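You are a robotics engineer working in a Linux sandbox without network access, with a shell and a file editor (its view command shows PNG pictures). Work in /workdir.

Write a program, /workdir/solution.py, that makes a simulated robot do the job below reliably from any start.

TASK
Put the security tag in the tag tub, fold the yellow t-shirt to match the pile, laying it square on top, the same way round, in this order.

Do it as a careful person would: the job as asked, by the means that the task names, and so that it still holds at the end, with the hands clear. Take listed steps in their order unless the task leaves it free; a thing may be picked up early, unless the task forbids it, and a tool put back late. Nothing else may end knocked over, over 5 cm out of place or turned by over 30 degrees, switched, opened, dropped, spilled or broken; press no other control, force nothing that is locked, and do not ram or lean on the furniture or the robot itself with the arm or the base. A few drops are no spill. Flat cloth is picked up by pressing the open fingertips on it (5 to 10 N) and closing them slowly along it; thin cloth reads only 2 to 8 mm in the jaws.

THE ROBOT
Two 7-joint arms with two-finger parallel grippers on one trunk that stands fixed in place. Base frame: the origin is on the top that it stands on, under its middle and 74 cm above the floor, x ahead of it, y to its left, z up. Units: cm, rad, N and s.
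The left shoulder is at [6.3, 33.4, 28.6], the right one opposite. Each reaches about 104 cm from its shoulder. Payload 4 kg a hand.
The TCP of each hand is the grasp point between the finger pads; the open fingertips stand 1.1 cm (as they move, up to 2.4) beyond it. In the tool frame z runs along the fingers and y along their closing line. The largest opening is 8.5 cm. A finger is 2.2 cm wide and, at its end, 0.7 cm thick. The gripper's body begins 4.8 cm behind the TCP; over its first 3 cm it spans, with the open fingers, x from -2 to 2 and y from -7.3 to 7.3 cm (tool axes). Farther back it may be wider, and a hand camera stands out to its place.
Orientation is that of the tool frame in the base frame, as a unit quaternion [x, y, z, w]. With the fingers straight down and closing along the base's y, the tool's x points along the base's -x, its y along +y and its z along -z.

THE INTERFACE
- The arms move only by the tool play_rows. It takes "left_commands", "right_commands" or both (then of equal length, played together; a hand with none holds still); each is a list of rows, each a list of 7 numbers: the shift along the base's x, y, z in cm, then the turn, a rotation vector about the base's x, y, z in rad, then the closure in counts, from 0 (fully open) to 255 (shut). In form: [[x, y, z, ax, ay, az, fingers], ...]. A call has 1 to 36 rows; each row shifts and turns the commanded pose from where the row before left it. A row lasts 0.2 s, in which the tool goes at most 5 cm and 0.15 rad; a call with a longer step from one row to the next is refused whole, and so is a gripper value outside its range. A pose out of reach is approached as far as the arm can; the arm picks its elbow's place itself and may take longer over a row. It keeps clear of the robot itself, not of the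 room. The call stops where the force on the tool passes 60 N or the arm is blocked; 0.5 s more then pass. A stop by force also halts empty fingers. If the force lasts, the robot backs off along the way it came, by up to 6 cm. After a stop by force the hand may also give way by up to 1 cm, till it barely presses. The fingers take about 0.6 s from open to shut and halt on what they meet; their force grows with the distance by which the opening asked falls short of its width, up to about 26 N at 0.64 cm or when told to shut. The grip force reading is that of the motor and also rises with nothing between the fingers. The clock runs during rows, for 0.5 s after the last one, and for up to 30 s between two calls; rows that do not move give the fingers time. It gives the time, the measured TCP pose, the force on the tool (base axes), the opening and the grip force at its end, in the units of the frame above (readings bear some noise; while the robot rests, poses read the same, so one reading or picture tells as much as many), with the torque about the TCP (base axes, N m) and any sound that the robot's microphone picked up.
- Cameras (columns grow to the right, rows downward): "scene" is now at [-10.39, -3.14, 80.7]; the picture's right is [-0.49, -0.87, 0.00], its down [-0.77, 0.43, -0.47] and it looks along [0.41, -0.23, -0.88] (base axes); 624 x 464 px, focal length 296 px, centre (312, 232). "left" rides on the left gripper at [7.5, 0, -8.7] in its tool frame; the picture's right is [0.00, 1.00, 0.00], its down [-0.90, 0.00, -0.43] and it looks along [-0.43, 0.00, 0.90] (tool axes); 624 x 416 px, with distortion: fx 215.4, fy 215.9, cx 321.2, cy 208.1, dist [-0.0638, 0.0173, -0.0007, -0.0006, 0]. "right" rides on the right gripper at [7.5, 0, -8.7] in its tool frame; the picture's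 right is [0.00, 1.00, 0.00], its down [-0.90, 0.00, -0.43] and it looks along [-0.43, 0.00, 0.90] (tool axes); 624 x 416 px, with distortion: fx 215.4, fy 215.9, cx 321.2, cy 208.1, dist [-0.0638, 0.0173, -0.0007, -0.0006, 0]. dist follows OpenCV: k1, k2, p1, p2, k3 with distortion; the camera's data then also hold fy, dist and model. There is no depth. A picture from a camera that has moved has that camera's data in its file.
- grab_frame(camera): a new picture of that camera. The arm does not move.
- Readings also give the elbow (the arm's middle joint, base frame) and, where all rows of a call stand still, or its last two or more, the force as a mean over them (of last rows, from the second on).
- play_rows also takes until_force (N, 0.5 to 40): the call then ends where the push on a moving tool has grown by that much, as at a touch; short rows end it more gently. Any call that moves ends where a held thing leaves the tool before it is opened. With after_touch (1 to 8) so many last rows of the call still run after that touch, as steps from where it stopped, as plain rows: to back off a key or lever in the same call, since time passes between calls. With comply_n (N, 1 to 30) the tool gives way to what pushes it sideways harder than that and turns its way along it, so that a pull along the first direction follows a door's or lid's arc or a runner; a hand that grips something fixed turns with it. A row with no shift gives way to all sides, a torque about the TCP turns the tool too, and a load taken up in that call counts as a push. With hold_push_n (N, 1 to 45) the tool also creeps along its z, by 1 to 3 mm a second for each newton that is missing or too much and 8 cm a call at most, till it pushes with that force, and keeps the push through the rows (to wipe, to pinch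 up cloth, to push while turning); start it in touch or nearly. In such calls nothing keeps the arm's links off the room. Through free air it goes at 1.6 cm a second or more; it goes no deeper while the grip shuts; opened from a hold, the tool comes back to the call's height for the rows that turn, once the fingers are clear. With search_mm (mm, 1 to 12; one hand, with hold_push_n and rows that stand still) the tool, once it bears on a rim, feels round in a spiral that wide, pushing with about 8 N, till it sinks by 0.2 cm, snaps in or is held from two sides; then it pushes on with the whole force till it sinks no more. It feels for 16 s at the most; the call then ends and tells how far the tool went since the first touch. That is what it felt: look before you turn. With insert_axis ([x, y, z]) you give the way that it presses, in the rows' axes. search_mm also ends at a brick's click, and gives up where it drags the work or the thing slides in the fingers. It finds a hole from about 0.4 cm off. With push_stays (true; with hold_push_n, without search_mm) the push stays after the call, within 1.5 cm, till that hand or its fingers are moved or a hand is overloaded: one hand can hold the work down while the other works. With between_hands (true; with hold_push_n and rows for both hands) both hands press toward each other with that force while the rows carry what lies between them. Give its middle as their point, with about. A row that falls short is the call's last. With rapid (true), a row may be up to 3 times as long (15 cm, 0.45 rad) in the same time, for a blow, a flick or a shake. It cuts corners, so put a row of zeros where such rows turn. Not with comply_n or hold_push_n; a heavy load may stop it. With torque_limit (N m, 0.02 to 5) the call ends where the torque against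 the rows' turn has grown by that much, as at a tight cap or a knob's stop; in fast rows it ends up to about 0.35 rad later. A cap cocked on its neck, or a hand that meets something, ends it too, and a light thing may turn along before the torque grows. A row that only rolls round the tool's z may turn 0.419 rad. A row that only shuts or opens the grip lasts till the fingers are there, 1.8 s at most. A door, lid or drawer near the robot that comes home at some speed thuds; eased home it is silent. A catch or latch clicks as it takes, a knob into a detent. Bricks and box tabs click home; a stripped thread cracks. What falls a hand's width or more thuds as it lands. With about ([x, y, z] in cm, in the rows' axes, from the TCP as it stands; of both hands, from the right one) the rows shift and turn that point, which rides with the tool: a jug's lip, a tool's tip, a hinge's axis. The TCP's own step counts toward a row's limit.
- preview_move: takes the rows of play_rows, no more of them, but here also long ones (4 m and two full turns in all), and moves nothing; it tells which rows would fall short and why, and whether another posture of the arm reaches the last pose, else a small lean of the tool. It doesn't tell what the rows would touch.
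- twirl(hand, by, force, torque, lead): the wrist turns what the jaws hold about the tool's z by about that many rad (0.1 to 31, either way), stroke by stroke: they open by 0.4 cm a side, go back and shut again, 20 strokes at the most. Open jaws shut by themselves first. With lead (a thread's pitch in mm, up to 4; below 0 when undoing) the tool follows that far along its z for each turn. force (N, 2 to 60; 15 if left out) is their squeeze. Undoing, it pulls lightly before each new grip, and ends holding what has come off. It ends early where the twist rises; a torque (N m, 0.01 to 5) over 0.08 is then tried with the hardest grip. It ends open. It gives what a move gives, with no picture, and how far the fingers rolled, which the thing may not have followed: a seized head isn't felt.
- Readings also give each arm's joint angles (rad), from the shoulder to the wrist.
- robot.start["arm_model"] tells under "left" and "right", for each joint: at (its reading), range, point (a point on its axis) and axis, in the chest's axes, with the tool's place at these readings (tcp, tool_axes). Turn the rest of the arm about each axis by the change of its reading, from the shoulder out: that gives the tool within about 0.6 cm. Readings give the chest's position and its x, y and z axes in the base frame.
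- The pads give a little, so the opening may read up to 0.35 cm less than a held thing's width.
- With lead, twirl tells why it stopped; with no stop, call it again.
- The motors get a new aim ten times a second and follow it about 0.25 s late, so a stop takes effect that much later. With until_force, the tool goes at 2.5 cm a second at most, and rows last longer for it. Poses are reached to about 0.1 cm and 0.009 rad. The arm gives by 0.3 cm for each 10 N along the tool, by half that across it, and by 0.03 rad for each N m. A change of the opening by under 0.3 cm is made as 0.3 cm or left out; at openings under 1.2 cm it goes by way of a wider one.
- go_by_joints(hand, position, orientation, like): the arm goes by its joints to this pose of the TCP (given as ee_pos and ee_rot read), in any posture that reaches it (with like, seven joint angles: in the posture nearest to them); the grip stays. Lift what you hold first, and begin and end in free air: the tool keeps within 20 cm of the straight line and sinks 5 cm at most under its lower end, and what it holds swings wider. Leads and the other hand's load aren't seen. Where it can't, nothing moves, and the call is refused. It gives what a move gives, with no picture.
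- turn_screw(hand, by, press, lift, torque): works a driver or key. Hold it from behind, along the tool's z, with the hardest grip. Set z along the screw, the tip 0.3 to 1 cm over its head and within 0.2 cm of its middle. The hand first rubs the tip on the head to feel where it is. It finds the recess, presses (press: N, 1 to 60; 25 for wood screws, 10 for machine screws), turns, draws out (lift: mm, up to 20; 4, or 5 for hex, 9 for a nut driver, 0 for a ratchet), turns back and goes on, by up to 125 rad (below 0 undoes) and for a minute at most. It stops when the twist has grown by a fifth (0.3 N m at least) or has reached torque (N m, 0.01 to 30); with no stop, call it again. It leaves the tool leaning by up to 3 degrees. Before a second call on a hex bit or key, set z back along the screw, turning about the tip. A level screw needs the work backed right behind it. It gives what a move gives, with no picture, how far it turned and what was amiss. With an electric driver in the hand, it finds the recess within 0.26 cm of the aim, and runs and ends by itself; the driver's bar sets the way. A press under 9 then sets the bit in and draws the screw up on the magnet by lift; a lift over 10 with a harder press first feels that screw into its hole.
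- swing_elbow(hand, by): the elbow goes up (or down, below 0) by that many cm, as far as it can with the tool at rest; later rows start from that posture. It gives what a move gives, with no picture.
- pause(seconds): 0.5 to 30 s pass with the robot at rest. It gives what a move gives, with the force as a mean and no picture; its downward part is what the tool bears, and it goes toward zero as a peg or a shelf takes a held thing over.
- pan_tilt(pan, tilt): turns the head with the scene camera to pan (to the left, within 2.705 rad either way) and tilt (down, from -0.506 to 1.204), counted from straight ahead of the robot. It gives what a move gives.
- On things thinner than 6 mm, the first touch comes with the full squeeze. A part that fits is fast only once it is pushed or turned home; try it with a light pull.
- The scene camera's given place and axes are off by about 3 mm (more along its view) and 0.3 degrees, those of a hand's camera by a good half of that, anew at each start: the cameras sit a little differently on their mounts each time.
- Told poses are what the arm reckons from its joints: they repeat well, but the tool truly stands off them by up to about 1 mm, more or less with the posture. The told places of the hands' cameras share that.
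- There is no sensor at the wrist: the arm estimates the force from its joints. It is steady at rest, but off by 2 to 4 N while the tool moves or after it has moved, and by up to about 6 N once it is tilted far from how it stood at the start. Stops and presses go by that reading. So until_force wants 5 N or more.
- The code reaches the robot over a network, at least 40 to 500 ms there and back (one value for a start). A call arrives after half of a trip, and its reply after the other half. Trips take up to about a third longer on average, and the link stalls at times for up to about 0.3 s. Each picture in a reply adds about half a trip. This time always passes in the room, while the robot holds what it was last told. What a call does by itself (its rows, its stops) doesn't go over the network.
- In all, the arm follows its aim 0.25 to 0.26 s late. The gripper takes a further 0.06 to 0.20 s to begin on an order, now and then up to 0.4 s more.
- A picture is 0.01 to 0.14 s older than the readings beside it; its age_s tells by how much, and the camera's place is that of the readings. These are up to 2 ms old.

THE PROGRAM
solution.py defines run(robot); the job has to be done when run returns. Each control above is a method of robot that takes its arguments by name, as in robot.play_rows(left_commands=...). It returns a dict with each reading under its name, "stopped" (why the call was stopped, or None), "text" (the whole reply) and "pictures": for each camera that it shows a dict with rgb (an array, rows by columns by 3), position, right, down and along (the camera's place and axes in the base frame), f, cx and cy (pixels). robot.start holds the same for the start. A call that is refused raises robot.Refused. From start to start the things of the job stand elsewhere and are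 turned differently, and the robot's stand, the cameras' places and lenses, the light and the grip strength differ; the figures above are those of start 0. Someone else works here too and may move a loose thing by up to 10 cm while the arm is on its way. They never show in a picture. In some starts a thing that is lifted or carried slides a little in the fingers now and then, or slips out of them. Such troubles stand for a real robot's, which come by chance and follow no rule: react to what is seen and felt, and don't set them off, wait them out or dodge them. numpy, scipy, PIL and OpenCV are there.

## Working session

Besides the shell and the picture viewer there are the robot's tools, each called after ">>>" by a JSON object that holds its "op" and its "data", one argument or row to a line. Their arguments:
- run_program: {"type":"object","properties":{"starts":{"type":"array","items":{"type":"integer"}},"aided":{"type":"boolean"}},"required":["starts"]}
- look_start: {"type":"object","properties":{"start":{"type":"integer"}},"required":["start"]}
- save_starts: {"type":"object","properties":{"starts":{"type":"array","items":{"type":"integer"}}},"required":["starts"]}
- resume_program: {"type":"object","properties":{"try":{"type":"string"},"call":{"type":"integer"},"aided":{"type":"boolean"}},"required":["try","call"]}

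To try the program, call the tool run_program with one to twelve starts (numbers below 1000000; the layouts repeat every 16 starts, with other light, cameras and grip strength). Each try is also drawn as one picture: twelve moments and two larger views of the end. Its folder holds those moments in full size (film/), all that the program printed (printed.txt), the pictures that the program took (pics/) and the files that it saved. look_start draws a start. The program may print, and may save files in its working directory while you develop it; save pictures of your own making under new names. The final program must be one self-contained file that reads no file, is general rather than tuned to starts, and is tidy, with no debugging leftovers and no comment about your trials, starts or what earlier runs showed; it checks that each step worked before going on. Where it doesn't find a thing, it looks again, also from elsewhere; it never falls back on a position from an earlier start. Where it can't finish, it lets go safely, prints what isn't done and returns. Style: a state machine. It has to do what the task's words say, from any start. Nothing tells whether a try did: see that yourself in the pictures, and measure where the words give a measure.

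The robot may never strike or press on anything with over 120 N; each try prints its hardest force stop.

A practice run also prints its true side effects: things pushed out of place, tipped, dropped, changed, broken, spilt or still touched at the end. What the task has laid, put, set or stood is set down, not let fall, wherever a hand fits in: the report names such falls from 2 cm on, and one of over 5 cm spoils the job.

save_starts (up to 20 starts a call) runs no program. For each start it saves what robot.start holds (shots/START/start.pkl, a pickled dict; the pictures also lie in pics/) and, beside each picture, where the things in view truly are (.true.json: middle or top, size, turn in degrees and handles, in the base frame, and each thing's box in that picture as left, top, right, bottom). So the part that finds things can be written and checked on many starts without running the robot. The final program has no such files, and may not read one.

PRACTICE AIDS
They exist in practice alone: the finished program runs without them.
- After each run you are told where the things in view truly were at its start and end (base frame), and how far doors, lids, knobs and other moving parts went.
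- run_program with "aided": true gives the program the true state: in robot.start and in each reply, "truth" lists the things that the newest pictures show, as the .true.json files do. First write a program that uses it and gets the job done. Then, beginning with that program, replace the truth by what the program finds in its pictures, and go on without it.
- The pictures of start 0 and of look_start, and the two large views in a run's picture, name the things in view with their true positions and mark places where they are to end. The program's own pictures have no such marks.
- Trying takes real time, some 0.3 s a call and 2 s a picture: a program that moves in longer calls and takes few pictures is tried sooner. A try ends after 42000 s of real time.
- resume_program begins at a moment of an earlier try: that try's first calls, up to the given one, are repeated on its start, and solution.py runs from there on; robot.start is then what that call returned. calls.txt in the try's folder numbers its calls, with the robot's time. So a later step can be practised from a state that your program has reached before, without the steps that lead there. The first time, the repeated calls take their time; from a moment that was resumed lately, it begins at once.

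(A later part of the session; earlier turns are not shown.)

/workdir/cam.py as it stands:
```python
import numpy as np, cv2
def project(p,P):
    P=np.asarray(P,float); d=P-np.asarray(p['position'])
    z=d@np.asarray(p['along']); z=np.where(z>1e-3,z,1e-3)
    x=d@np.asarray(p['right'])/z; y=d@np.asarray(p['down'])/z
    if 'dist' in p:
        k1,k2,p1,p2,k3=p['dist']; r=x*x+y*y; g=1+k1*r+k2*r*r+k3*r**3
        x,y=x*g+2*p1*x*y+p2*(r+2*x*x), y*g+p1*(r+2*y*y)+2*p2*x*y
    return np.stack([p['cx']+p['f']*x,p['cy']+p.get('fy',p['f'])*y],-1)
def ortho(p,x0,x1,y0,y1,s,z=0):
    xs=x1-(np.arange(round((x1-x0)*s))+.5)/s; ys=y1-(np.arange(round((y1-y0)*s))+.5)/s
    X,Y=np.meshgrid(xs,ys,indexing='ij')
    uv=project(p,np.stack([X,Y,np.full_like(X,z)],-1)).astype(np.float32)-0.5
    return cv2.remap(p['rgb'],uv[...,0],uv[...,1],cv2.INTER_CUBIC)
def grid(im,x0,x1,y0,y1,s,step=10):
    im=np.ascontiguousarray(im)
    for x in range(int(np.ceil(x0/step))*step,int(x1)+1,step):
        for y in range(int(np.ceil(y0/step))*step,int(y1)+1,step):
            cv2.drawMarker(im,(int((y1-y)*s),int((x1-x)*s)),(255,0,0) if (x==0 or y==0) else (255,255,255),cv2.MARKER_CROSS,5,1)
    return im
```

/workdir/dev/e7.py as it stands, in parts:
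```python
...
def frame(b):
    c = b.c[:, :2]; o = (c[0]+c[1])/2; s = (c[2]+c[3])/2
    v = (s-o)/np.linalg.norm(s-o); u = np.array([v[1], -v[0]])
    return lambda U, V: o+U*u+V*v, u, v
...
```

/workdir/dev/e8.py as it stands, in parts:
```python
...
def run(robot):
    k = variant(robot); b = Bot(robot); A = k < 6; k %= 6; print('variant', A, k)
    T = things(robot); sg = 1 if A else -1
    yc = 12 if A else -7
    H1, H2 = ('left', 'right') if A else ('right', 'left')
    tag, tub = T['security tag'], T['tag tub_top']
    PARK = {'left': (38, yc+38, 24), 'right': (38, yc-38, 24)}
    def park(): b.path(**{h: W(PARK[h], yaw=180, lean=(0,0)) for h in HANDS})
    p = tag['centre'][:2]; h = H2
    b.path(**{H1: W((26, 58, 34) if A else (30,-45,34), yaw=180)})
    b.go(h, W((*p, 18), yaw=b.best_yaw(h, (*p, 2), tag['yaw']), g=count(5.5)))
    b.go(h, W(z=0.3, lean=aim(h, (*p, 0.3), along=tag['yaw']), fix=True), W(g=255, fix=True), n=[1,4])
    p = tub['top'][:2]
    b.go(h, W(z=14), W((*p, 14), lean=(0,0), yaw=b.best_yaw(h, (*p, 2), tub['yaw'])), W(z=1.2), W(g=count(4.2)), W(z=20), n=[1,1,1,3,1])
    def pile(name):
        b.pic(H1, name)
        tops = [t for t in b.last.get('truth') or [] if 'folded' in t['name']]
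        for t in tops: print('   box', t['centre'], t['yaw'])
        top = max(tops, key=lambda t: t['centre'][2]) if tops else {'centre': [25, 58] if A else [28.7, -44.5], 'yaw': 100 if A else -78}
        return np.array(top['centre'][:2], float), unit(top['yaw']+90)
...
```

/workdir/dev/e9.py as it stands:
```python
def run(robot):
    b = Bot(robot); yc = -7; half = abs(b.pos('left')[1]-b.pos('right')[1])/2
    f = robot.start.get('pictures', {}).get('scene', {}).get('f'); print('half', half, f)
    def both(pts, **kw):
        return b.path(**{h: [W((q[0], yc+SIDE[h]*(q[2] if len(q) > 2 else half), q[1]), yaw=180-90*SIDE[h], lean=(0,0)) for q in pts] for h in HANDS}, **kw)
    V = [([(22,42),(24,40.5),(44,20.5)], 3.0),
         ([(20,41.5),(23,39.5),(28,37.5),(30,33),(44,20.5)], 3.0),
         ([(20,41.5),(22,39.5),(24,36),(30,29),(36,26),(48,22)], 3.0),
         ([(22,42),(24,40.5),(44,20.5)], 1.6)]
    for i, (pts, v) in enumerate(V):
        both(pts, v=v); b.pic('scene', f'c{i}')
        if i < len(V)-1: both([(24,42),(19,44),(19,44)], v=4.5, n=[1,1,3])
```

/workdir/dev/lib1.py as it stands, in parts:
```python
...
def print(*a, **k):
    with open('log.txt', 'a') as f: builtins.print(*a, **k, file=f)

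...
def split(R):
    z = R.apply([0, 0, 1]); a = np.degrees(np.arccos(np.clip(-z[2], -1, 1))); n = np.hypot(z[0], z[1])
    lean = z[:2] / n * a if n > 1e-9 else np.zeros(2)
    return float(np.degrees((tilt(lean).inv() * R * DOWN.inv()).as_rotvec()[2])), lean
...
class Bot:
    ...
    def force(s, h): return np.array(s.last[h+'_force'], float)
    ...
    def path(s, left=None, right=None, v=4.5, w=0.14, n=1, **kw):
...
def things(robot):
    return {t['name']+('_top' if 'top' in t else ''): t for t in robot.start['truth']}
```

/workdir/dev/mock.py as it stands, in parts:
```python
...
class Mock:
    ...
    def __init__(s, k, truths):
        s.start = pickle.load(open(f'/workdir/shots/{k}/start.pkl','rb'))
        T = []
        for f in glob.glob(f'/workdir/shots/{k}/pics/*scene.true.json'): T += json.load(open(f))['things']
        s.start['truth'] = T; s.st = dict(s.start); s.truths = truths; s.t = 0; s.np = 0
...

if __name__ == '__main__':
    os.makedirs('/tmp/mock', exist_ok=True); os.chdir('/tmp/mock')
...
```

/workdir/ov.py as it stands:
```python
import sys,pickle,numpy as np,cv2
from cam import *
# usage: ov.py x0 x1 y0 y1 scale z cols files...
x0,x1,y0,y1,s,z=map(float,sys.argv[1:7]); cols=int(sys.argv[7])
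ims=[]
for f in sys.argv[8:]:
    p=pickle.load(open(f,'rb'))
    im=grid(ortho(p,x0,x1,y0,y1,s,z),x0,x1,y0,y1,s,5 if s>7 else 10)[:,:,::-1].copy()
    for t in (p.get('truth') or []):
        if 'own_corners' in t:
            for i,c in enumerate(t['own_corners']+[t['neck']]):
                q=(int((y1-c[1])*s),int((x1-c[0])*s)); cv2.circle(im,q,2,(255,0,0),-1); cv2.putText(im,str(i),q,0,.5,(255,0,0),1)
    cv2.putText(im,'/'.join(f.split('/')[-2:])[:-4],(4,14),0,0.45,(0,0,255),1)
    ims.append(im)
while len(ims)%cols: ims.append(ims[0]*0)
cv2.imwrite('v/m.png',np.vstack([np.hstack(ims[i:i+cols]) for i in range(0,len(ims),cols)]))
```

View /workdir/v/m.png

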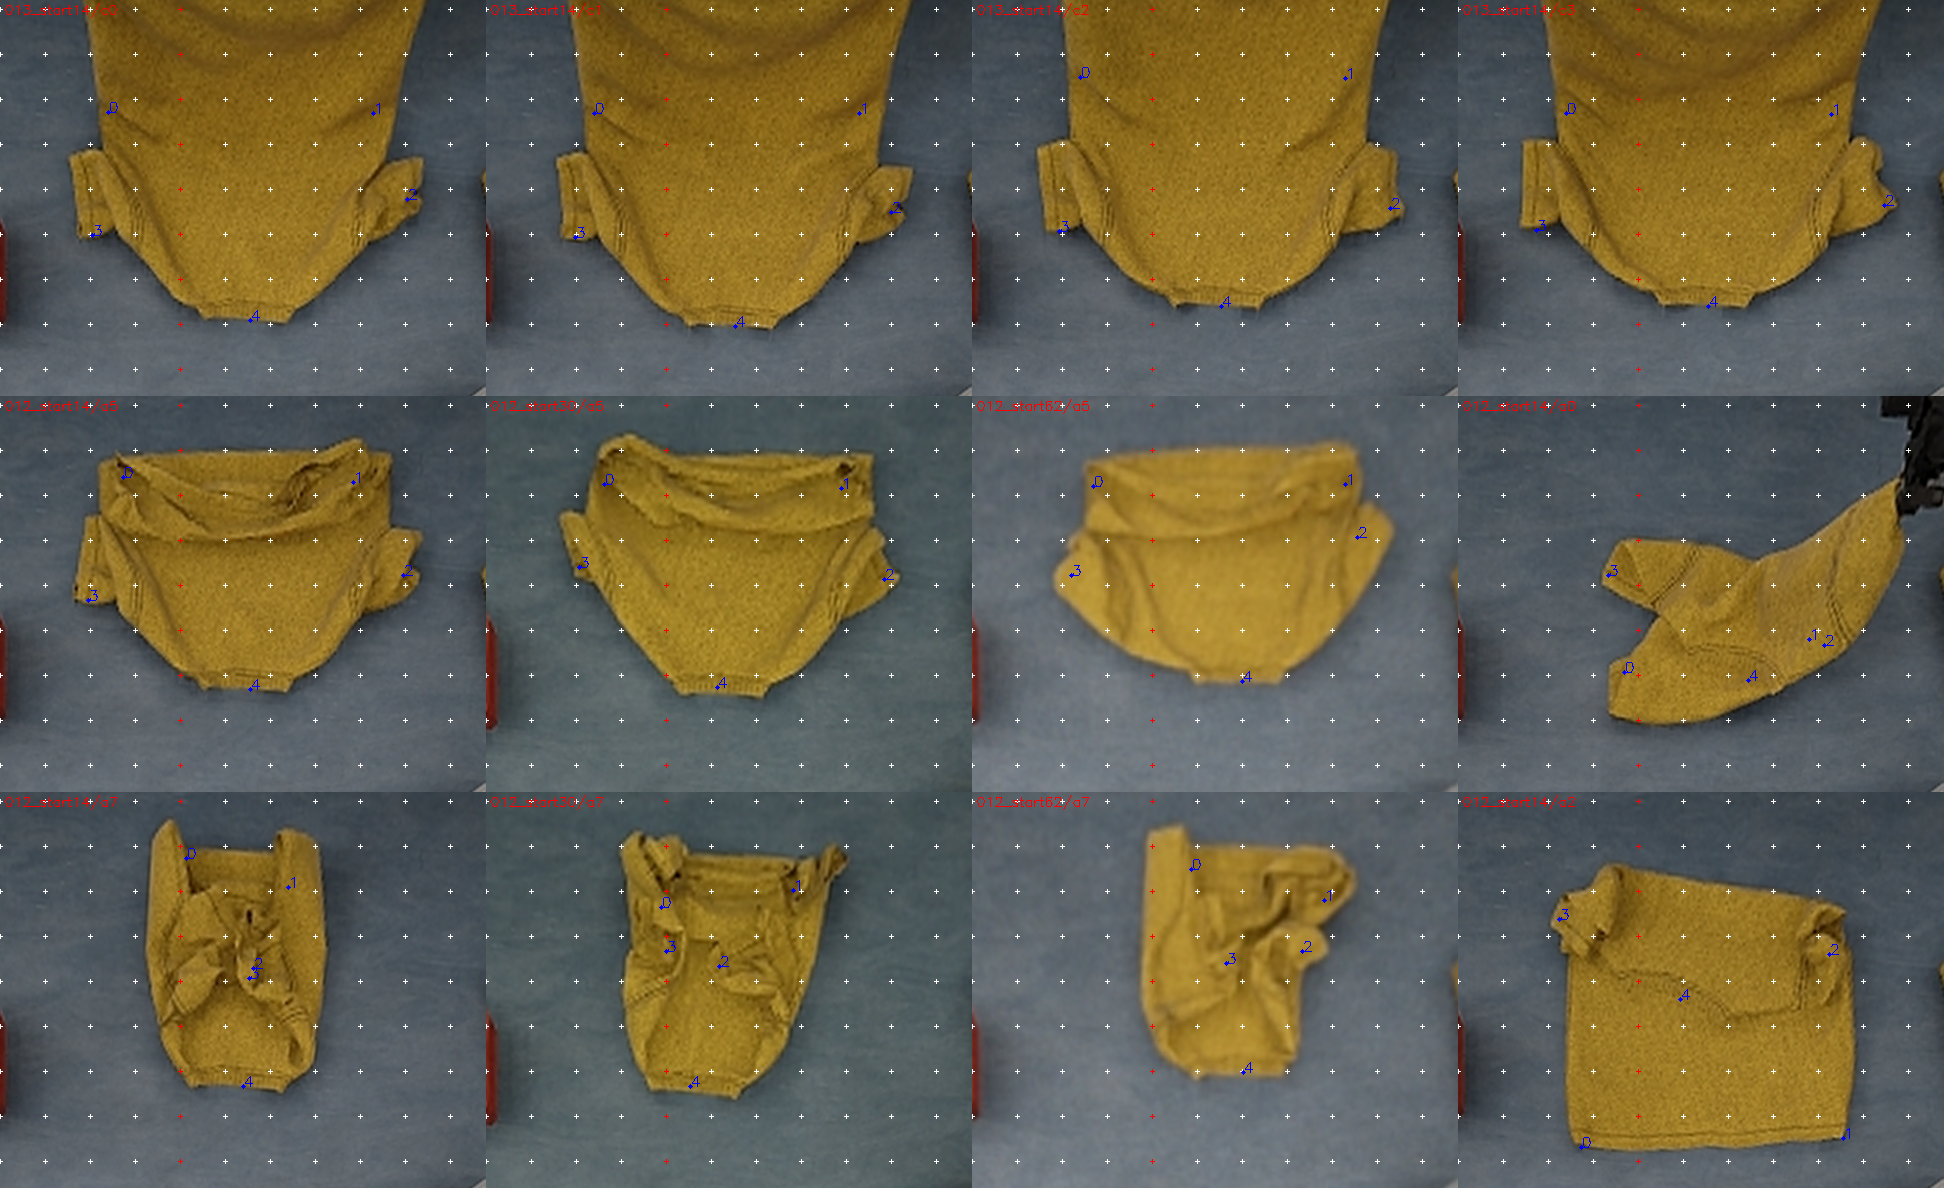

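```bash
cd /workdir; mkdir -p src; which gcc cc clang; cat > src/a_base.py <<'EOF'
"""Puts the security tag in its tub, then folds the t-shirt and lays it on the pile.

Lengths are in cm and angles in degrees, in the base frame. A hand's pose is told by the place of
its closed fingertips, its yaw (the way along the width of the pads, at right angles to the closing
line) and its lean (the way in which the fingers point away from straight down).
"""
from dataclasses import dataclass

import cv2
import numpy as np
from scipy.optimize import least_squares
from scipy.spatial.transform import Rotation

HANDS = ('left', 'right')
SIDE = {'left': 1, 'right': -1}
OTHER = {'left': 'right', 'right': 'left'}
ACROSS = np.array([0.0, 1.0])

# The robot.
SHOULDER = {hand: np.array([6.0, 33.0 * SIDE[hand], 28.6]) for hand in HANDS}
TIP = 2.4                       # closed fingertips beyond the TCP
WRIST = 33.35                   # wrist centre behind the closed fingertips
SPAN = (26.5, 70.0)             # usable distance from shoulder to wrist
TWIST = 122.0                   # usable yaw to either side of the wrist's middle
MAST_RADIUS, ARM_RADIUS = 5.5, 5.5
# Balls (x, y, z from the fingertips, radius) that cover hand, camera and wrist.
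HAND_BALLS = np.array([[0, 4.5, -7, 2.3], [0, -4.5, -7, 2.3], [0, 0, -13, 4.5], [7.5, 0, -11, 2.8],
                       [-6, 0, -12, 2.0], [0, 0, -20, 4.7], [5.5, 0, -20, 3.5], [0, 0, -27, 4.7]])

# The things, as length, width and height.
TAG_SIZE = (5.6, 2.2, 1.5)
TUB_SIZE = (10.6, 10.6, 5.0)
PILE_SIZE = (22.9, 18.9, 6.3)


class Trouble(Exception):
    """A move did not end where it was meant to."""


# ---------------------------------------------------------------- geometry

def wrap(angle):
    return (angle + 180.0) % 360.0 - 180.0


def unit(angle):
    return np.stack([np.cos(np.radians(angle)), np.sin(np.radians(angle))], -1)


def heading(vector):
    vector = np.asarray(vector)
    return np.degrees(np.arctan2(vector[..., 1], vector[..., 0]))


def norm(vector):
    return np.linalg.norm(vector, axis=-1)


def excess(value):
    return np.maximum(value, 0.0)


def tilting(lean):
    lean = np.radians(lean)
    return Rotation.from_rotvec(np.stack([lean[..., 1], -lean[..., 0], 0 * lean[..., 0]], -1))


def orientation(yaw, lean):
    return tilting(lean) * Rotation.from_euler('z', yaw, degrees=True) * Rotation.from_quat([0, 1, 0, 0])


def yaw_and_lean(rotation):
    axis = rotation.apply([0, 0, 1])
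    lean = unit(heading(axis)) * np.degrees(np.arccos(np.clip(-axis[2], -1, 1)))
    return np.degrees((orientation(0, lean).inv() * rotation).as_rotvec()[2]) * -1, lean


def finger_axis(lean):
    lean = np.radians(lean)
    angle = norm(lean)[..., None]
    return np.concatenate([lean * np.sinc(angle / np.pi), -np.cos(angle)], -1)


def closure(opening):
    """Gripper counts for an opening; 0 shuts with full force."""
    if opening <= 0:
        return 255
    return float(np.interp(opening, [0, 2.7, 4.5, 5.2, 8.5], [228, 172, 120, 100, 0]))


def shortening(opening):
    """How far the fingertips draw back as they open."""
    return float(np.interp(opening, [0, 2, 3.5, 5.2, 7, 8.5], [0, 0.02, 0.1, 0.3, 0.75, 1.3]))


# ---------------------------------------------------------------- reach

LEANS = np.array([(a, b) for a in range(-72, 73, 2) for b in range(-72, 73, 2) if np.hypot(a, b) <= 72], float)


def middle_yaw(hand, tip, lean):
    """The yaw at which the last joint stands in the middle of its range."""
    wrist = np.asarray(tip[:3], float) - WRIST * finger_axis(lean)
    return heading(wrist - SHOULDER[hand]) + 180.0


def strain(hand, tip, leans):
    """For each lean, by how much the arm would be out of reach or too near to the robot itself."""
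    shoulder = SHOULDER[hand]
    axes = finger_axis(leans)
    wrists = tip - WRIST * axes
    span = norm(wrists - shoulder)
    total = excess(SPAN[0] - span) + excess(span - SPAN[1])
    for back, radius in ((6, 4), (12, 6), (20, 6), (27, 5), (WRIST, 5.5)):
        spots = tip - back * axes
        own = np.hypot(norm(spots[:, :2] - shoulder[:2]), excess(spots[:, 2] - 33))
        other = norm(spots[:, :2] - SHOULDER[OTHER[hand]][:2])
        total += excess(radius + MAST_RADIUS + 0.5 - norm(spots[:, :2]))
        total += excess(radius + ARM_RADIUS + 0.5 - own) + excess(radius + ARM_RADIUS + 2 - other)
    arm = wrists[:, :2] - shoulder[:2]
    share = np.clip(-(arm @ shoulder[:2]) / np.maximum(norm(arm) ** 2, 1e-6), 0, 1)
    total += excess(2 * MAST_RADIUS - norm(shoulder[:2] + share[:, None] * arm))
    return total + 20 * ((wrists[:, 0] < shoulder[0]) & (wrists[:, 1] * SIDE[hand] < 0))


def reachable_lean(hand, tip, wish=(0, 0), stiff=None):
    """The lean nearest to the wish that the arm can take; changes along the heading `stiff` count more."""
    wish = np.asarray(wish, float)
    leans = np.vstack([wish, LEANS])
    cost = norm(leans - wish) + 40 * strain(hand, np.asarray(tip[:3], float), leans)
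    if stiff is not None:
        cost += 3 * np.abs((leans - wish) @ unit(stiff))
    return leans[np.argmin(cost)]


def easier_yaw(hand, tip, yaw, lean=None):
    """Of a yaw and its opposite, the one that twists the wrist less."""
    middle = middle_yaw(hand, tip, reachable_lean(hand, tip) if lean is None else lean)
    return middle + wrap(2 * (yaw - middle)) / 2


def plan_grip(hand, tip, yaws, posts=()):
    """The cheapest (cost, yaw, lean) for the fingertips at `tip`, clear of posts (xy, radius, height)."""
    tip = np.asarray(tip, float)
    posts = [((0, 0), MAST_RADIUS, 99), *((SHOULDER[h][:2], ARM_RADIUS, 35) for h in HANDS), *posts]
    leans = LEANS[norm(LEANS) <= 52]
    base = norm(leans) + 40 * strain(hand, tip, leans)
    middle = middle_yaw(hand, tip, leans)
    plans = []
    for yaw in yaws:
        twist = np.abs(wrap(yaw - middle))
        cost = base + 2 * np.abs(leans @ unit(yaw + 90)) + 0.05 * twist + 3 * excess(twist - TWIST)
        balls = tip + np.einsum('nij,kj->nki', orientation(yaw, leans).as_matrix(), HAND_BALLS[:, :3])
        radii = HAND_BALLS[:, 3] + 1.0
        cost += 20 * excess(radii - balls[..., 2]).sum(1)
        for centre, radius, height in posts:
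            gap = np.hypot(excess(norm(balls[..., :2] - centre) - radius), excess(balls[..., 2] - height))
            cost += 20 * excess(radii - gap).sum(1)
        plans.append((cost.min(), yaw, leans[np.argmin(cost)]))
    return min(plans, key=lambda plan: plan[0])


# ---------------------------------------------------------------- motion

@dataclass
class To:
    """A waypoint; what is left out stays as it is. The lean is a wish unless `exact` is set."""
    at: object = None
    z: float = None
    by: object = None
    yaw: float = None
    lean: object = None
    opening: float = None
    exact: bool = False


class Arms:
    """Moves the hands along waypoints. A state is [x, y, z, yaw, lean x, lean y, closure]."""

    def __init__(self, robot):
        self.robot = robot
        self.reading = dict(robot.start)
        self.state, self.wish = {}, {}
        for hand in HANDS:
            gripping = self.reading[hand + '_finger_force'] > 15
            self.state[hand] = np.array([*self.pose(hand), closure(0 if gripping else self.opening(hand))])
            self.wish[hand] = self.state[hand][4:6].copy()

    def call(self, control, **arguments):
        reply = getattr(self.robot, control)(**arguments)
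        self.reading.update(reply)
        return reply

    def opening(self, hand):
        return self.reading[hand + '_grip_width']

    def tip(self, hand):
        return self.state[hand][:3].copy()

    def yaw(self, hand):
        return self.state[hand][3]

    def lean(self, hand):
        return self.state[hand][4:6].copy()

    def pose(self, hand):
        """The measured pose, with the yaw counted on as far as the wrist is wound."""
        yaw, lean = yaw_and_lean(Rotation.from_quat(self.reading[hand + '_ee_rot']))
        tip = np.array(self.reading[hand + '_ee_pos']) + TIP * finger_axis(lean)
        wound = middle_yaw(hand, tip, lean) - SIDE[hand] * np.degrees(self.reading[hand + '_joint angles'][6])
        return np.array([*tip, wound + wrap(yaw - wound), *lean])

    def targets(self, hand, waypoints):
        states = [self.state[hand].copy()]
        for point in waypoints:
            state = states[-1].copy()
            if point.at is not None:
                state[:len(point.at)] = point.at
            if point.z is not None:
                state[2] = point.z
            if point.by is not None:
                state[:3] += point.by
            if point.lean is not None:
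                state[4:6] = self.wish[hand] = np.array(point.lean, float)
            if not point.exact:
                state[4:6] = reachable_lean(hand, state, self.wish[hand])
            if point.yaw is not None:
                middle = middle_yaw(hand, state, state[4:6])
                state[3] = middle + wrap(point.yaw - middle)
            if point.opening is not None:
                state[6] = closure(point.opening)
            states.append(state)
        return states

    @staticmethod
    def rows(states):
        turns = [orientation(state[3], state[4:6]) for state in states]
        places = [state[:3] - TIP * finger_axis(state[4:6]) for state in states]
        return [[*map(float, places[i] - places[i - 1]), *map(float, (turns[i] * turns[i - 1].inv()).as_rotvec()),
                 int(round(states[i][6]))] for i in range(1, len(states))]

    def move(self, paths, step=4.5, least=1, **options):
        """Plays the hands' waypoints together, with at most `step` cm a row and `least` rows a leg."""
        targets = {hand: self.targets(hand, path) for hand, path in paths.items()}
        legs = max(map(len, targets.values())) - 1
        steps, counts = np.broadcast_to(step, legs), np.broadcast_to(least, legs)
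        tracks = {hand: [states[0]] for hand, states in targets.items()}
        for leg in range(legs):
            ends = {hand: (states[min(leg, len(states) - 1)], states[min(leg + 1, len(states) - 1)])
                    for hand, states in targets.items()}
            count = max(counts[leg], *(int(np.ceil(max(norm(b[:3] - a[:3]) / steps[leg],
                                                       norm(b[3:6] - a[3:6]) / 8.4) - 1e-6))
                                       for a, b in ends.values()))
            while True:
                parts = {hand: list(np.linspace(a, b, count + 1)) for hand, (a, b) in ends.items()}
                if all(norm(row[:3]) < 4.95 and norm(row[3:6]) < 0.149
                       for part in parts.values() for row in self.rows(part)):
                    break
                count += 1
            for hand, part in parts.items():
                tracks[hand] += part[1:]
        total = max(map(len, tracks.values())) - 1
        for first in range(0, total, 36):
            self.play({hand: track[first:first + 37] for hand, track in tracks.items()}, options)

    def play(self, tracks, options):
        reply = self.call('play_rows', **{hand + '_commands': self.rows(track) for hand, track in tracks.items()},
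                          **options)
        misses = []
        for hand, track in tracks.items():
            state, pose = track[-1].copy(), self.pose(hand)
            miss = norm(state[:3] - pose[:3])
            pressing = norm(self.reading[hand + '_force']) > 4
            if reply['stopped'] or miss > (1.5 if pressing else 0.4):
                state[:6] = pose
            self.state[hand] = state
            misses.append(miss)
        if max(misses) > 2.5 or (reply['stopped'] and 'until_force' not in options):
            raise Trouble(reply['stopped'] or f'a hand stopped {max(misses):.1f} cm short')

    def go(self, hand, *waypoints, **settings):
        self.move({hand: waypoints}, **settings)

    def unwind(self, hand):
        """Brings an empty arm in free air back to its plain elbow-up posture, if it has left it."""
        tip, yaw, lean = self.tip(hand), self.yaw(hand), self.lean(hand)
        middle = middle_yaw(hand, tip, lean)
        plain = [-SIDE[hand] * np.radians(middle - 180), 0.3, 0, 1.4, 0, 1.4,
                 -SIDE[hand] * np.radians(wrap(yaw - middle))]
        joints = self.reading[hand + '_joint angles']
        if max(abs(joints[i] - plain[i]) for i in (0, 2, 4, 6)) < 1.2:
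            return
        try:
            self.call('go_by_joints', hand=hand, position=[float(v) for v in tip - TIP * finger_axis(lean)],
                      orientation=[float(v) for v in orientation(yaw, lean).as_quat()],
                      like=[float(v) for v in plain])
        except self.robot.Refused:
            return
        self.state[hand][:6] = self.pose(hand)

    def look(self, camera, height=0.0):
        return View(self.call('grab_frame', camera=camera)['pictures'][camera], height)


EOF
cat > src/b_see.py <<'EOF'
# ---------------------------------------------------------------- seeing

CELL = 0.2
CELLS = np.stack(np.meshgrid(np.arange(-16, 72, CELL), np.arange(-86, 86, CELL), indexing='ij'), -1)


def disc(radius):
    return cv2.getStructuringElement(cv2.MORPH_ELLIPSE, (2 * round(radius / CELL) + 1,) * 2)


def grown(mask, radius):
    return cv2.dilate(mask.astype(np.uint8), disc(radius)) > 0


def opened(mask, radius):
    return cv2.morphologyEx(mask.astype(np.uint8), cv2.MORPH_OPEN, disc(radius)) > 0


def closed(mask, radius):
    return cv2.morphologyEx(mask.astype(np.uint8), cv2.MORPH_CLOSE, disc(radius)) > 0


def area(mask):
    return np.count_nonzero(mask) * CELL ** 2


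def filled(mask, convex=False):
    outlines = cv2.findContours(mask.astype(np.uint8), cv2.RETR_EXTERNAL, cv2.CHAIN_APPROX_SIMPLE)[0]
    if convex and outlines:
        outlines = [cv2.convexHull(np.vstack(outlines))]
    return cv2.drawContours(np.zeros(mask.shape, np.uint8), outlines, -1, 1, cv2.FILLED) > 0


def blobs(mask, smallest, largest=np.inf):
    """The connected parts of a mask whose area lies in a range, the biggest first."""
    _, labels, stats, _ = cv2.connectedComponentsWithStats(mask.astype(np.uint8))
    areas = stats[:, cv2.CC_STAT_AREA] * CELL ** 2
    return [labels == i for i in np.argsort(-areas) if i and smallest <= areas[i] <= largest]


def near(centre, radius):
    return norm(CELLS - np.asarray(centre)[:2]) <= radius


class View:
    """A picture cast onto a level plane, sorted into the colours of the things."""

    def __init__(self, picture, height=0.0):
        self.picture, self.height = picture, height
        self.eye = np.array(picture['position'], float)
        rays = np.dstack([CELLS, np.full(CELLS.shape[:2], height)]) - self.eye
        depth = rays @ np.array(picture['along'])
        x, y = (rays @ np.array(picture[axis]) / np.maximum(depth, 1.0) for axis in ('right', 'down'))
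        k1, k2, p1, p2, k3 = picture.get('dist', (0, 0, 0, 0, 0))
        square = np.minimum(x * x + y * y, 6.0)
        gain = 1 + k1 * square + k2 * square ** 2 + k3 * square ** 3
        x, y = (x * gain + 2 * p1 * x * y + p2 * (square + 2 * x * x),
                y * gain + 2 * p2 * x * y + p1 * (square + 2 * y * y))
        columns = (picture['cx'] + picture['f'] * x - 0.5).astype(np.float32)
        rows = (picture['cy'] + picture.get('fy', picture['f']) * y - 0.5).astype(np.float32)
        rgb = cv2.GaussianBlur(np.asarray(picture['rgb'], np.float32), (3, 3), 0.6)
        self.rgb = cv2.remap(rgb, columns, rows, cv2.INTER_LINEAR) * (depth > 1.0)[..., None]
        red, green, blue = np.moveaxis(self.rgb, -1, 0) + 1.0
        self.lit = self.rgb.max(-1) > 35
        self.bright = red
        self.blueness = np.log(blue / red)
        self.red = self.lit & (green < 0.6 * red) & (blue < 0.6 * red)
        self.yellow = self.lit & (blue < 0.52 * red) & (green >= 0.6 * red) & (green < 1.1 * red)
        bluish = self.lit & (self.blueness > -0.05) & (CELLS[..., 0] > 0) & (CELLS[..., 0] < 38)
        self.table_blue = np.median(self.blueness[bluish]) if bluish.any() else 0.15
        self.table = self.lit & (self.blueness > self.table_blue - 0.11)

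    def on_table(self, blob):
        """The share of a blob's surroundings that is table."""
        return self.table[grown(blob, 2.0) & ~filled(grown(blob, 1.0))].mean()

    def print_on(self, blob):
        """The blue print that a yellow blob shows."""
        return filled(blob) & self.lit & (self.blueness > 0.1)

    def lowered(self, points, z):
        """Where points that are seen on this plane lie if their height is z."""
        return self.eye[:2] + (points - self.eye[:2]) * (self.eye[2] - z) / (self.eye[2] - self.height)


@dataclass
class Box:
    centre: np.ndarray
    yaw: float
    misfit: float


def fit_box(view, blob, size):
    """The upright box of that size whose outline matches the blob best."""
    ways = unit(np.arange(0, 360, 10))
    seen = (CELLS[blob] @ ways.T).max(0)
    corners = np.array([(a, b) for a in (-0.5, 0.5) for b in (-0.5, 0.5)]) * size[:2]
    eye = view.eye

    def misfit(pose):
        foot = pose[:2] + corners @ np.array([unit(pose[2]), unit(pose[2] + 90)])
        outline = np.vstack([eye[:2] + (foot - eye[:2]) * (eye[2] - view.height) / (eye[2] - z)
                             for z in (0, size[2])])
        return (outline @ ways.T).max(0) - seen

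    middle = view.lowered(CELLS[blob].mean(0), size[2] / 2)
    best = min((least_squares(misfit, [*middle, yaw], loss='soft_l1', f_scale=0.5, x_scale=[1, 1, 10])
                for yaw in range(0, 180, 30)), key=lambda fit: fit.cost)
    return Box(best.x[:2], best.x[2], float(np.sqrt(np.mean(best.fun ** 2))))


def best_of(boxes):
    return min((box for box in boxes if box is not None), key=lambda box: box.misfit, default=None)


def find_tub(view):
    shapes = [filled(blob, convex=True) for blob in blobs(closed(view.red, 0.6), 30, 600)]
    return best_of(fit_box(view, shape, TUB_SIZE) for shape in shapes if view.on_table(shape) > 0.3)


def white_on_table(view):
    """What is both brighter and less blue than the table round it."""
    small = cv2.resize(view.bright, None, fx=0.2, fy=0.2, interpolation=cv2.INTER_AREA)
    level = cv2.resize(cv2.medianBlur(np.clip(small, 0, 255).astype(np.uint8), 13), view.bright.shape[::-1])
    pale = (view.blueness < view.table_blue - 0.07) & (view.blueness > -0.45)
    return pale & (view.bright > 1.22 * level) & ~grown(view.red | view.yellow, 0.5)


def find_tag(view, within=None):
    white = closed(white_on_table(view), 0.4)
    boxes = [fit_box(view, blob, TAG_SIZE) for blob in blobs(white, 6, 45)
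             if view.on_table(blob) > 0.55 and (within is None or within[blob].any())]
    return best_of(box for box in boxes if box.misfit < 0.8)


def tub_holds_tag(view):
    for blob in blobs(closed(view.red, 0.6), 30, 600):
        inside = ~grown(~filled(blob, convex=True), 0.8)
        level = np.median(view.bright[blob])
        if blobs(opened(inside & (view.blueness > -0.45) & (view.bright > 0.7 * level), 0.5), 3.5, 40):
            return True
    return False


def garments(view):
    """The yellow things on the table."""
    return [blob for blob in blobs(opened(closed(view.yellow, 0.4), 0.4), 60) if view.on_table(blob) > 0.25]


def find_pile(view):
    """The pile, with its yaw toward the collar, which lies opposite the print."""
    boxes = []
    for blob in garments(view):
        mark = view.print_on(blob)
        if area(mark) > 6:
            box = fit_box(view, blob, PILE_SIZE)
            offset = view.lowered(CELLS[mark].mean(0), PILE_SIZE[2]) - box.centre
            box.yaw = wrap(box.yaw + 180 * (offset @ unit(box.yaw) > 0))
            boxes.append(box)
    return best_of(boxes)


EOF
cat > dev/t_see.py <<'EOF'
import sys, glob, json, pickle, numpy as np, time
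sys.path.insert(0,'/workdir')
exec(open('src/a_base.py').read()+open('src/b_see.py').read())
def truth_of(T):
    out = {}
    for t in T:
        if 'centre' not in t: continue
        n = t['name']
        if 'folded' in n:
            if 'pile' not in out or t['centre'][2] > out['pile']['centre'][2]: out['pile'] = t
        elif n == 'security tag': out['tag'] = t
        elif n == 'tag tub': out['tub'] = t
    return out
def rep(name, view, T, G):
    s = name.ljust(22)
    for k, f, m, o in (('tag', find_tag, 180, 0), ('tub', find_tub, 90, 0), ('pile', find_pile, 360, 90)):
        b = f(view); t = G.get(k)
        if b is None: s += f' | {k} ' + ('MISSING' if k in T else '-').ljust(26); continue
        if t is None: s += f' | {k} ?? {b.centre.round(1)}'.ljust(33); continue
        d = b.centre - t['centre'][:2]; dy = (b.yaw - t['yaw'] - o + m/2) % m - m/2
        s += f' | {k} {d[0]:5.1f} {d[1]:5.1f} {dy:5.0f} m{b.misfit:4.2f} ' + ('!!' if norm(d) > 2 else '  ')
    print(s)
if __name__ == '__main__':
    if sys.argv[1] == 'shots':
        for k in sys.argv[3:]:
            st = pickle.load(open(f'shots/{k}/start.pkl','rb'))
            G = truth_of(sum((json.load(open(f))['things'] for f in glob.glob(f'shots/{k}/pics/*.true.json')), []))
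            for cam in sys.argv[2].split(','):
                T = truth_of(json.load(open(f'shots/{k}/pics/000_{cam}.true.json'))['things'])
                rep(f'{k} {cam}', View(st['pictures'][cam]), T, G)
    else:
        for f in sys.argv[1:]:
            p = pickle.load(open(f,'rb')); T = truth_of(p['truth']); v = View(p); rep(f[5:-4], v, T, T); 
            if 'tub' in f: print('    holds', tub_holds_tag(v))
EOF
python - <<'EOF'
exec(open('/workdir/src/a_base.py').read())
for y,l in ((30,(10,20)),(-120,(-30,5)),(170,(0,0))): print(yaw_and_lean(orientation(y,np.array(l,float))))
EOF
time python dev/t_see.py shots scene $(ls shots | sort -n); python dev/t_see.py runs/006_*/{tag,tub,pile}.pkl runs/012_*/pile.pkl
```

```text
(np.float64(29.999999999999996), array([10., 20.]))
(np.float64(-119.99999999999999), array([-30.,   5.]))
(np.float64(170.0), array([0., 0.]))
0 scene                | tag   0.1  -0.9    -3 m0.57    | tub  -0.4  -0.6    -2 m0.61    | pile ?? [25.5 25.3]           
1 scene                | tag   0.1   0.1     1 m0.45    | tub  -0.0   0.0     1 m0.42    | pile -                         
2 scene                | tag  -0.5   0.2     1 m0.39    | tub  -0.5   0.2    -1 m0.44    | pile -                         
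3 scene                | tag  -0.4   0.1     1 m0.39    | tub  -0.3   0.1    -1 m0.44    | pile -                         
4 scene                | tag  -0.2   0.2     0 m0.33    | tub  -0.1   0.3     0 m0.32    | pile -                         
5 scene                | tag MISSING                    | tub  -0.6  -0.6    -0 m0.39    | pile -                         
6 scene                | tag   0.5   0.3     1 m0.49    | tub   0.2   0.3    -0 m0.39    | pile MISSING                   
7 scene                | tag   0.2   0.8    -1 m0.62    | tub ?? [ 15.3 -18.3]           | pile -                         
8 scene                | tag  -0.0  -0.3    -6 m0.53    | tub  -0.1  -0.3    -0 m0.40    | pile -                         
9 scene                | tag   0.2   0.2    -1 m0.39    | tub   0.2   0.1    -0 m0.41    | pile -                         
10 scene               | tag   0.1   0.1    -1 m0.61    | tub   2.3   0.1     5 m2.20 !! | pile  -0.7   0.4     3 m2.14   
11 scene               | tag  -0.5   0.6    -3 m0.39    | tub  -0.6   0.6     0 m0.36    | pile -                         
12 scene               | tag   0.2  -0.8   -10 m0.75    | tub ?? [ 22.7 -21.8]           | pile -                         
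13 scene               | tag   0.3   0.1    -0 m0.50    | tub ?? [ 10.4 -19. ]           | pile -                         
14 scene               | tag   0.1   0.6    -1 m0.38    | tub   0.1   0.6    -0 m0.35    | pile -                         
15 scene               | tag   0.3   0.1     0 m0.54    | tub   0.0  -0.0    -1 m0.47    | pile -                         
28 scene               | tag   0.2  -0.4   -10 m0.57    | tub ?? [ 22.8 -21.7]           | pile -                         
29 scene               | tag   1.1  -0.2    -0 m0.48    | tub ?? [ 10.8 -19.4]           | pile -                         
30 scene               | tag  -0.5  -0.3    -2 m0.37    | tub  -0.5  -0.4    -0 m0.34    | pile -                         
44 scene               | tag   1.2  -0.2   -10 m0.72    | tub   0.9  -0.0    -0 m0.43    | pile -                         
45 scene               | tag  -0.2   0.8     0 m0.54    | tub ?? [  9.7 -18.5]           | pile -                         
46 scene               | tag   0.1   0.3    -1 m0.37    | tub   0.1   0.3    -0 m0.32    | pile -                         
60 scene               | tag  -0.2   0.8    -0 m0.56    | tub ?? [ 22.4 -20.6]           | pile -                         
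61 scene               | tag  -0.1   0.6    -0 m0.52    | tub ?? [  9.7 -18.6]           | pile -                         
62 scene               | tag   0.0   0.2    -1 m0.38    | tub  -0.1   0.2     0 m0.49    | pile -                         
76 scene               | tag  -0.1  -0.4   -10 m0.79    | tub ?? [ 22.6 -21.4]           | pile -                         
77 scene               | tag   0.4   0.3    -0 m0.47    | tub ?? [ 10.1 -18.9]           | pile -                         
78 scene               | tag  -0.0  -0.1    -1 m0.26    | tub   0.1  -0.0    -0 m0.33    | pile -                         
92 scene               | tag   0.9  -0.3   -10 m0.68    | tub ?? [ 23.3 -21.5]           | pile -                         
93 scene               | tag  -0.4   0.3     0 m0.46    | tub ?? [  9.5 -19. ]           | pile -                         
94 scene               | tag  -0.3   0.3    -7 m0.46    | tub  -0.4   0.1     0 m0.47    | pile MISSING                   
108 scene              | tag   0.2  -0.5   -10 m0.75    | tub  -0.0  -0.2    -1 m0.44    | pile -                         
109 scene              | tag   0.4  -0.3    -0 m0.48    | tub   0.1  -0.4     0 m0.36    | pile -                         
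110 scene              | tag   0.2   0.1    -2 m0.35    | tub   0.2  -0.0     0 m0.43    | pile -                         
124 scene              | tag   0.7  -0.5   -10 m0.70    | tub   0.4  -0.1    -0 m0.47    | pile -                         
125 scene              | tag  -0.1   0.2    -0 m0.54    | tub ?? [  9.8 -19. ]           | pile -                         
126 scene              | tag   0.1  -0.1    -2 m0.37    | tub   0.1  -0.1    -0 m0.36    | pile ?? [ 28.1 -44.2]         
140 scene              | tag   0.5  -0.5   -10 m0.68    | tub   0.3  -0.2     0 m0.54    | pile -                         
141 scene              | tag   1.2  -0.0    -0 m0.53    | tub   0.7  -0.0     0 m0.42    | pile -                         
142 scene              | tag  -0.1   0.8    -6 m0.47    | tub  -0.2   0.5    -0 m0.44    | pile -                         
156 scene              | tag  -0.3  -0.5   -10 m0.73    | tub  -0.6  -0.3    -1 m0.43    | pile -                         
157 scene              | tag   0.3  -0.9    -0 m0.48    | tub   0.0  -1.0     0 m0.37    | pile -                         
158 scene              | tag  -0.3  -0.1    -2 m0.32    | tub  -0.3  -0.2    -0 m0.40    | pile -                         
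172 scene              | tag  -0.2  -0.5   -10 m0.72    | tub  -0.5  -0.4    -0 m0.40    | pile -                         
173 scene              | tag   0.1  -0.0    -0 m0.54    | tub ?? [  9.8 -19.2]           | pile -                         
174 scene              | tag   0.2   0.3    -9 m0.55    | tub   0.2   0.0    -0 m0.33    | pile -                         
188 scene              | tag   0.6  -0.2   -10 m0.75    | tub   0.3   0.0     0 m0.50    | pile -                         
189 scene              | tag   0.3  -0.1    -0 m0.50    | tub   0.3   0.0    -0 m0.47    | pile -                         
190 scene              | tag   0.5  -0.5    -1 m0.39    | tub   0.5  -0.5    -0 m0.45    | pile -                         
006_start1/tag         | tag   0.1   0.1    -1 m0.40    | tub  -0.1  -0.1     1 m0.32    | pile MISSING                   
006_start10/tag        | tag   0.0  -0.0    -1 m0.35    | tub  -0.1  -0.0     0 m0.26    | pile MISSING                   
006_start13/tag        | tag   0.2  -0.1     0 m0.46    | tub  -0.0  -0.9    -0 m0.99    | pile MISSING                   
006_start2/tag         | tag  -0.3   0.0   -11 m0.72    | tub  -0.2  -0.1    -0 m0.39    | pile MISSING                   
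006_start4/tag         | tag -12.6  -8.5    42 m0.46 !! | tub   0.1  -0.4     0 m0.41    | pile MISSING                   
006_start6/tag         | tag  -0.2   0.2     1 m0.42    | tub  -0.2   0.1     1 m0.35    | pile MISSING                   
006_start1/tub         | tag MISSING                    | tub  -0.1   0.0     0 m0.21    | pile MISSING                   
    holds True
006_start10/tub        | tag MISSING                    | tub  -0.0  -0.0     0 m0.22    | pile MISSING                   
    holds True
006_start13/tub        | tag   0.2  -0.1     0 m0.57    | tub   0.2  -0.2     1 m0.50    | pile MISSING                   
    holds False
006_start2/tub         | tag  -0.1   0.0    -1 m0.57    | tub  -0.3  -0.1    -1 m0.44    | pile MISSING                   
    holds False
006_start4/tub         | tag -31.8 -32.6    18 m0.49 !! | tub   0.1  -0.2     0 m0.39    | pile MISSING                   
    holds True
006_start6/tub         | tag MISSING                    | tub  -0.3   0.2     0 m0.30    | pile MISSING                   
    holds True
006_start1/pile        | tag MISSING                    | tub MISSING                    | pile  -0.5   1.2     5 m2.36   
006_start10/pile       | tag MISSING                    | tub MISSING                    | pile  -0.6   0.6     3 m2.85   
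006_start13/pile       | tag MISSING                    | tub MISSING                    | pile  -0.4  -0.3     1 m2.51   
006_start2/pile        | tag MISSING                    | tub   2.4   0.5    31 m3.59 !! | pile   0.4   0.3    -6 m2.68   
006_start4/pile        | tag MISSING                    | tub MISSING                    | pile  -0.4   0.1    -2 m2.59   
006_start6/pile        | tag MISSING                    | tub MISSING                    | pile   1.2   0.7     2 m2.47   
012_start108/pile      | tag MISSING                    | tub MISSING                    | pile   0.7   0.1    -1 m2.41   
012_start110/pile      | tag MISSING                    | tub  -1.0  -5.8   -10 m3.97 !! | pile  -0.0   0.1    -2 m2.31   
012_start12/pile       | tag MISSING                    | tub MISSING                    | pile   0.6   0.2    -1 m2.52   
012_start14/pile       | tag MISSING                    | tub  -0.7  -6.3   -10 m3.72 !! | pile   0.2  -0.2    -2 m2.45   
012_start142/pile      | tag -31.6 -13.2    89 m0.72 !! | tub  -0.7  -6.8   -11 m3.94 !! | pile  -0.1  -0.4    -2 m2.44   
012_start156/pile      | tag MISSING                    | tub MISSING                    | pile   0.4   0.1    -1 m2.53   
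012_start172/pile      | tag MISSING                    | tub MISSING                    | pile   0.4  -0.0    -1 m2.41   
012_start190/pile      | tag MISSING                    | tub  -0.7  -5.7   -10 m3.46 !! | pile   0.3  -0.1    -2 m2.50   
012_start28/pile       | tag MISSING                    | tub MISSING                    | pile   0.4  -0.3    -1 m2.42   
012_start30/pile       | tag MISSING                    | tub  -1.1  -6.0   -10 m4.36 !! | pile   0.1   0.3    -2 m2.28   
012_start60/pile       | tag MISSING                    | tub MISSING                    | pile   0.7   0.1    -1 m2.38   
012_start62/pile       | tag MISSING                    | tub  -0.5  -6.8   -10 m4.00 !! | pile   0.5  -0.0    -2 m2.37   which: no gcc in (/usr/local/sbin:/usr/local/bin:/usr/sbin:/usr/bin:/sbin:/bin)
which: no cc in (/usr/local/sbin:/usr/local/bin:/usr/sbin:/usr/bin:/sbin:/bin)
which: no clang in (/usr/local/sbin:/usr/local/bin:/usr/sbin:/usr/bin:/sbin:/bin)

real	0m12.520s
user	0m12.165s
sys	0m0.935s
```

```bash
cd /workdir; python ov.py 12 46 -62 -28 16 6.3 3 runs/012_start14/pile.pkl runs/012_start14/b0.pkl runs/012_start62/b0.pkl; python - <<'EOF'
import pickle
for f in ('runs/012_start14/pile.pkl','runs/012_start14/b0.pkl','runs/012_start62/b0.pkl'):
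    p=pickle.load(open('/workdir/'+f,'rb')); print(p['position'])
    for t in p['truth']: print('  ',t)
EOF
```

```text
[ 37.52 -45.04  45.17]
   {'name': 'security tag', 'centre': [24.7, 23.8, 1.5], 'size': [5.6, 2.2, 2.1], 'yaw': 90.0, 'tilt': 0, 'foot_top_z': [0.4, 2.5]}
   {'name': 'tag tub', 'top': [25.0, 24.2, 0.4], 'size': [10.4, 10.4], 'yaw': -90.0}
   {'name': 'yellow t-shirt', 'centre': [19.3, -6.1, 2.8], 'corners': [[9.2, -14.4, 0.4], [25.0, -16.6, 1.7], [26.8, 3.4, 1.5], [16.6, 3.5, 4.3]], 'top_z': 7.9, 'own_corners': [[24.4, -12.0, 0.2], [15.6, -8.1, 0.1], [25.8, -0.3, 0.1], [24.1, -4.5, 3.6]], 'lies_open': 0.22, 'neck': [23.1, -3.7, 2.9]}
   {'name': 'tag tub', 'centre': [25.0, 24.2, 2.5], 'size': [11.0, 11.0, 5.0], 'yaw': -90.0, 'tilt': 0, 'foot_top_z': [0.0, 5.0]}
   {'name': 'folded yellow t-shirt', 'centre': [28.7, -44.5, 5.2], 'size': [18.9, 22.9, 2.1], 'yaw': -78.0, 'tilt': 0, 'foot_top_z': [4.2, 6.2]}
   {'name': 'folded yellow t-shirt', 'centre': [29.3, -44.6, 3.1], 'size': [18.9, 22.9, 2.1], 'yaw': -77.0, 'tilt': 0, 'foot_top_z': [1.8, 4.3]}
   {'name': 'folded yellow t-shirt', 'centre': [29.8, -43.9, 1.0], 'size': [18.9, 22.9, 2.1], 'yaw': -80.0, 'tilt': 0, 'foot_top_z': [-0.2, 2.2]}
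[ 36.12 -44.68  43.18]
   {'name': 'security tag', 'centre': [24.7, 23.8, 1.5], 'size': [5.6, 2.2, 2.1], 'yaw': 90.0, 'tilt': 0, 'foot_top_z': [0.4, 2.5]}
   {'name': 'tag tub', 'top': [25.0, 24.2, 0.4], 'size': [10.4, 10.4], 'yaw': -90.0}
   {'name': 'yellow t-shirt', 'centre': [29.0, -45.9, 7.6], 'corners': [[17.2, -37.5, 6.9], [22.6, -58.1, 5.3], [41.9, -50.9, 8.2], [38.7, -35.1, 5.0]], 'top_z': 10.7, 'own_corners': [[38.0, -34.8, 4.2], [38.4, -54.9, 4.7], [29.1, -51.3, 8.3], [23.1, -42.1, 6.8]], 'lies_open': 0.32, 'neck': [38.7, -43.0, 8.7]}
   {'name': 'tag tub', 'centre': [25.0, 24.2, 2.5], 'size': [11.0, 11.0, 5.0], 'yaw': -90.0, 'tilt': 0, 'foot_top_z': [0.0, 5.0]}
   {'name': 'folded yellow t-shirt', 'centre': [28.2, -45.2, 5.2], 'size': [18.9, 22.9, 2.1], 'yaw': -80.0, 'tilt': 0, 'foot_top_z': [4.2, 6.2]}
   {'name': 'folded yellow t-shirt', 'centre': [28.7, -46.3, 3.1], 'size': [18.9, 22.9, 2.1], 'yaw': -79.0, 'tilt': 0, 'foot_top_z': [1.8, 4.3]}
   {'name': 'folded yellow t-shirt', 'centre': [29.2, -45.4, 1.0], 'size': [18.9, 22.9, 2.1], 'yaw': -82.0, 'tilt': 0, 'foot_top_z': [-0.2, 2.2]}
[ 36.23 -44.73  43.01]
   {'name': 'tag tub', 'top': [25.1, 24.3, 0.4], 'size': [10.4, 10.4], 'yaw': -90.0}
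   {'name': 'yellow t-shirt', 'centre': [29.4, -44.4, 7.7], 'corners': [[19.8, -34.4, 7.1], [23.7, -57.7, 5.9], [41.1, -52.0, 5.7], [38.5, -34.8, 7.3]], 'top_z': 10.7, 'own_corners': [[36.0, -37.8, 6.4], [41.1, -52.0, 5.7], [29.0, -55.8, 6.7], [33.4, -42.0, 6.9]], 'lies_open': 0.32, 'neck': [40.8, -44.9, 7.0]}
   {'name': 'tag tub', 'centre': [25.1, 24.3, 2.5], 'size': [11.0, 11.0, 5.0], 'yaw': -90.0, 'tilt': 0, 'foot_top_z': [0.0, 5.0]}
   {'name': 'folded yellow t-shirt', 'centre': [28.6, -44.7, 5.2], 'size': [18.9, 22.9, 2.1], 'yaw': -78.0, 'tilt': 0, 'foot_top_z': [4.2, 6.2]}
   {'name': 'folded yellow t-shirt', 'centre': [29.3, -44.6, 3.1], 'size': [18.9, 22.9, 2.1], 'yaw': -77.0, 'tilt': 0, 'foot_top_z': [1.8, 4.3]}
   {'name': 'folded yellow t-shirt', 'centre': [29.8, -43.9, 1.0], 'size': [18.9, 22.9, 2.1], 'yaw': -80.0, 'tilt': 0, 'foot_top_z': [-0.2, 2.2]}
```

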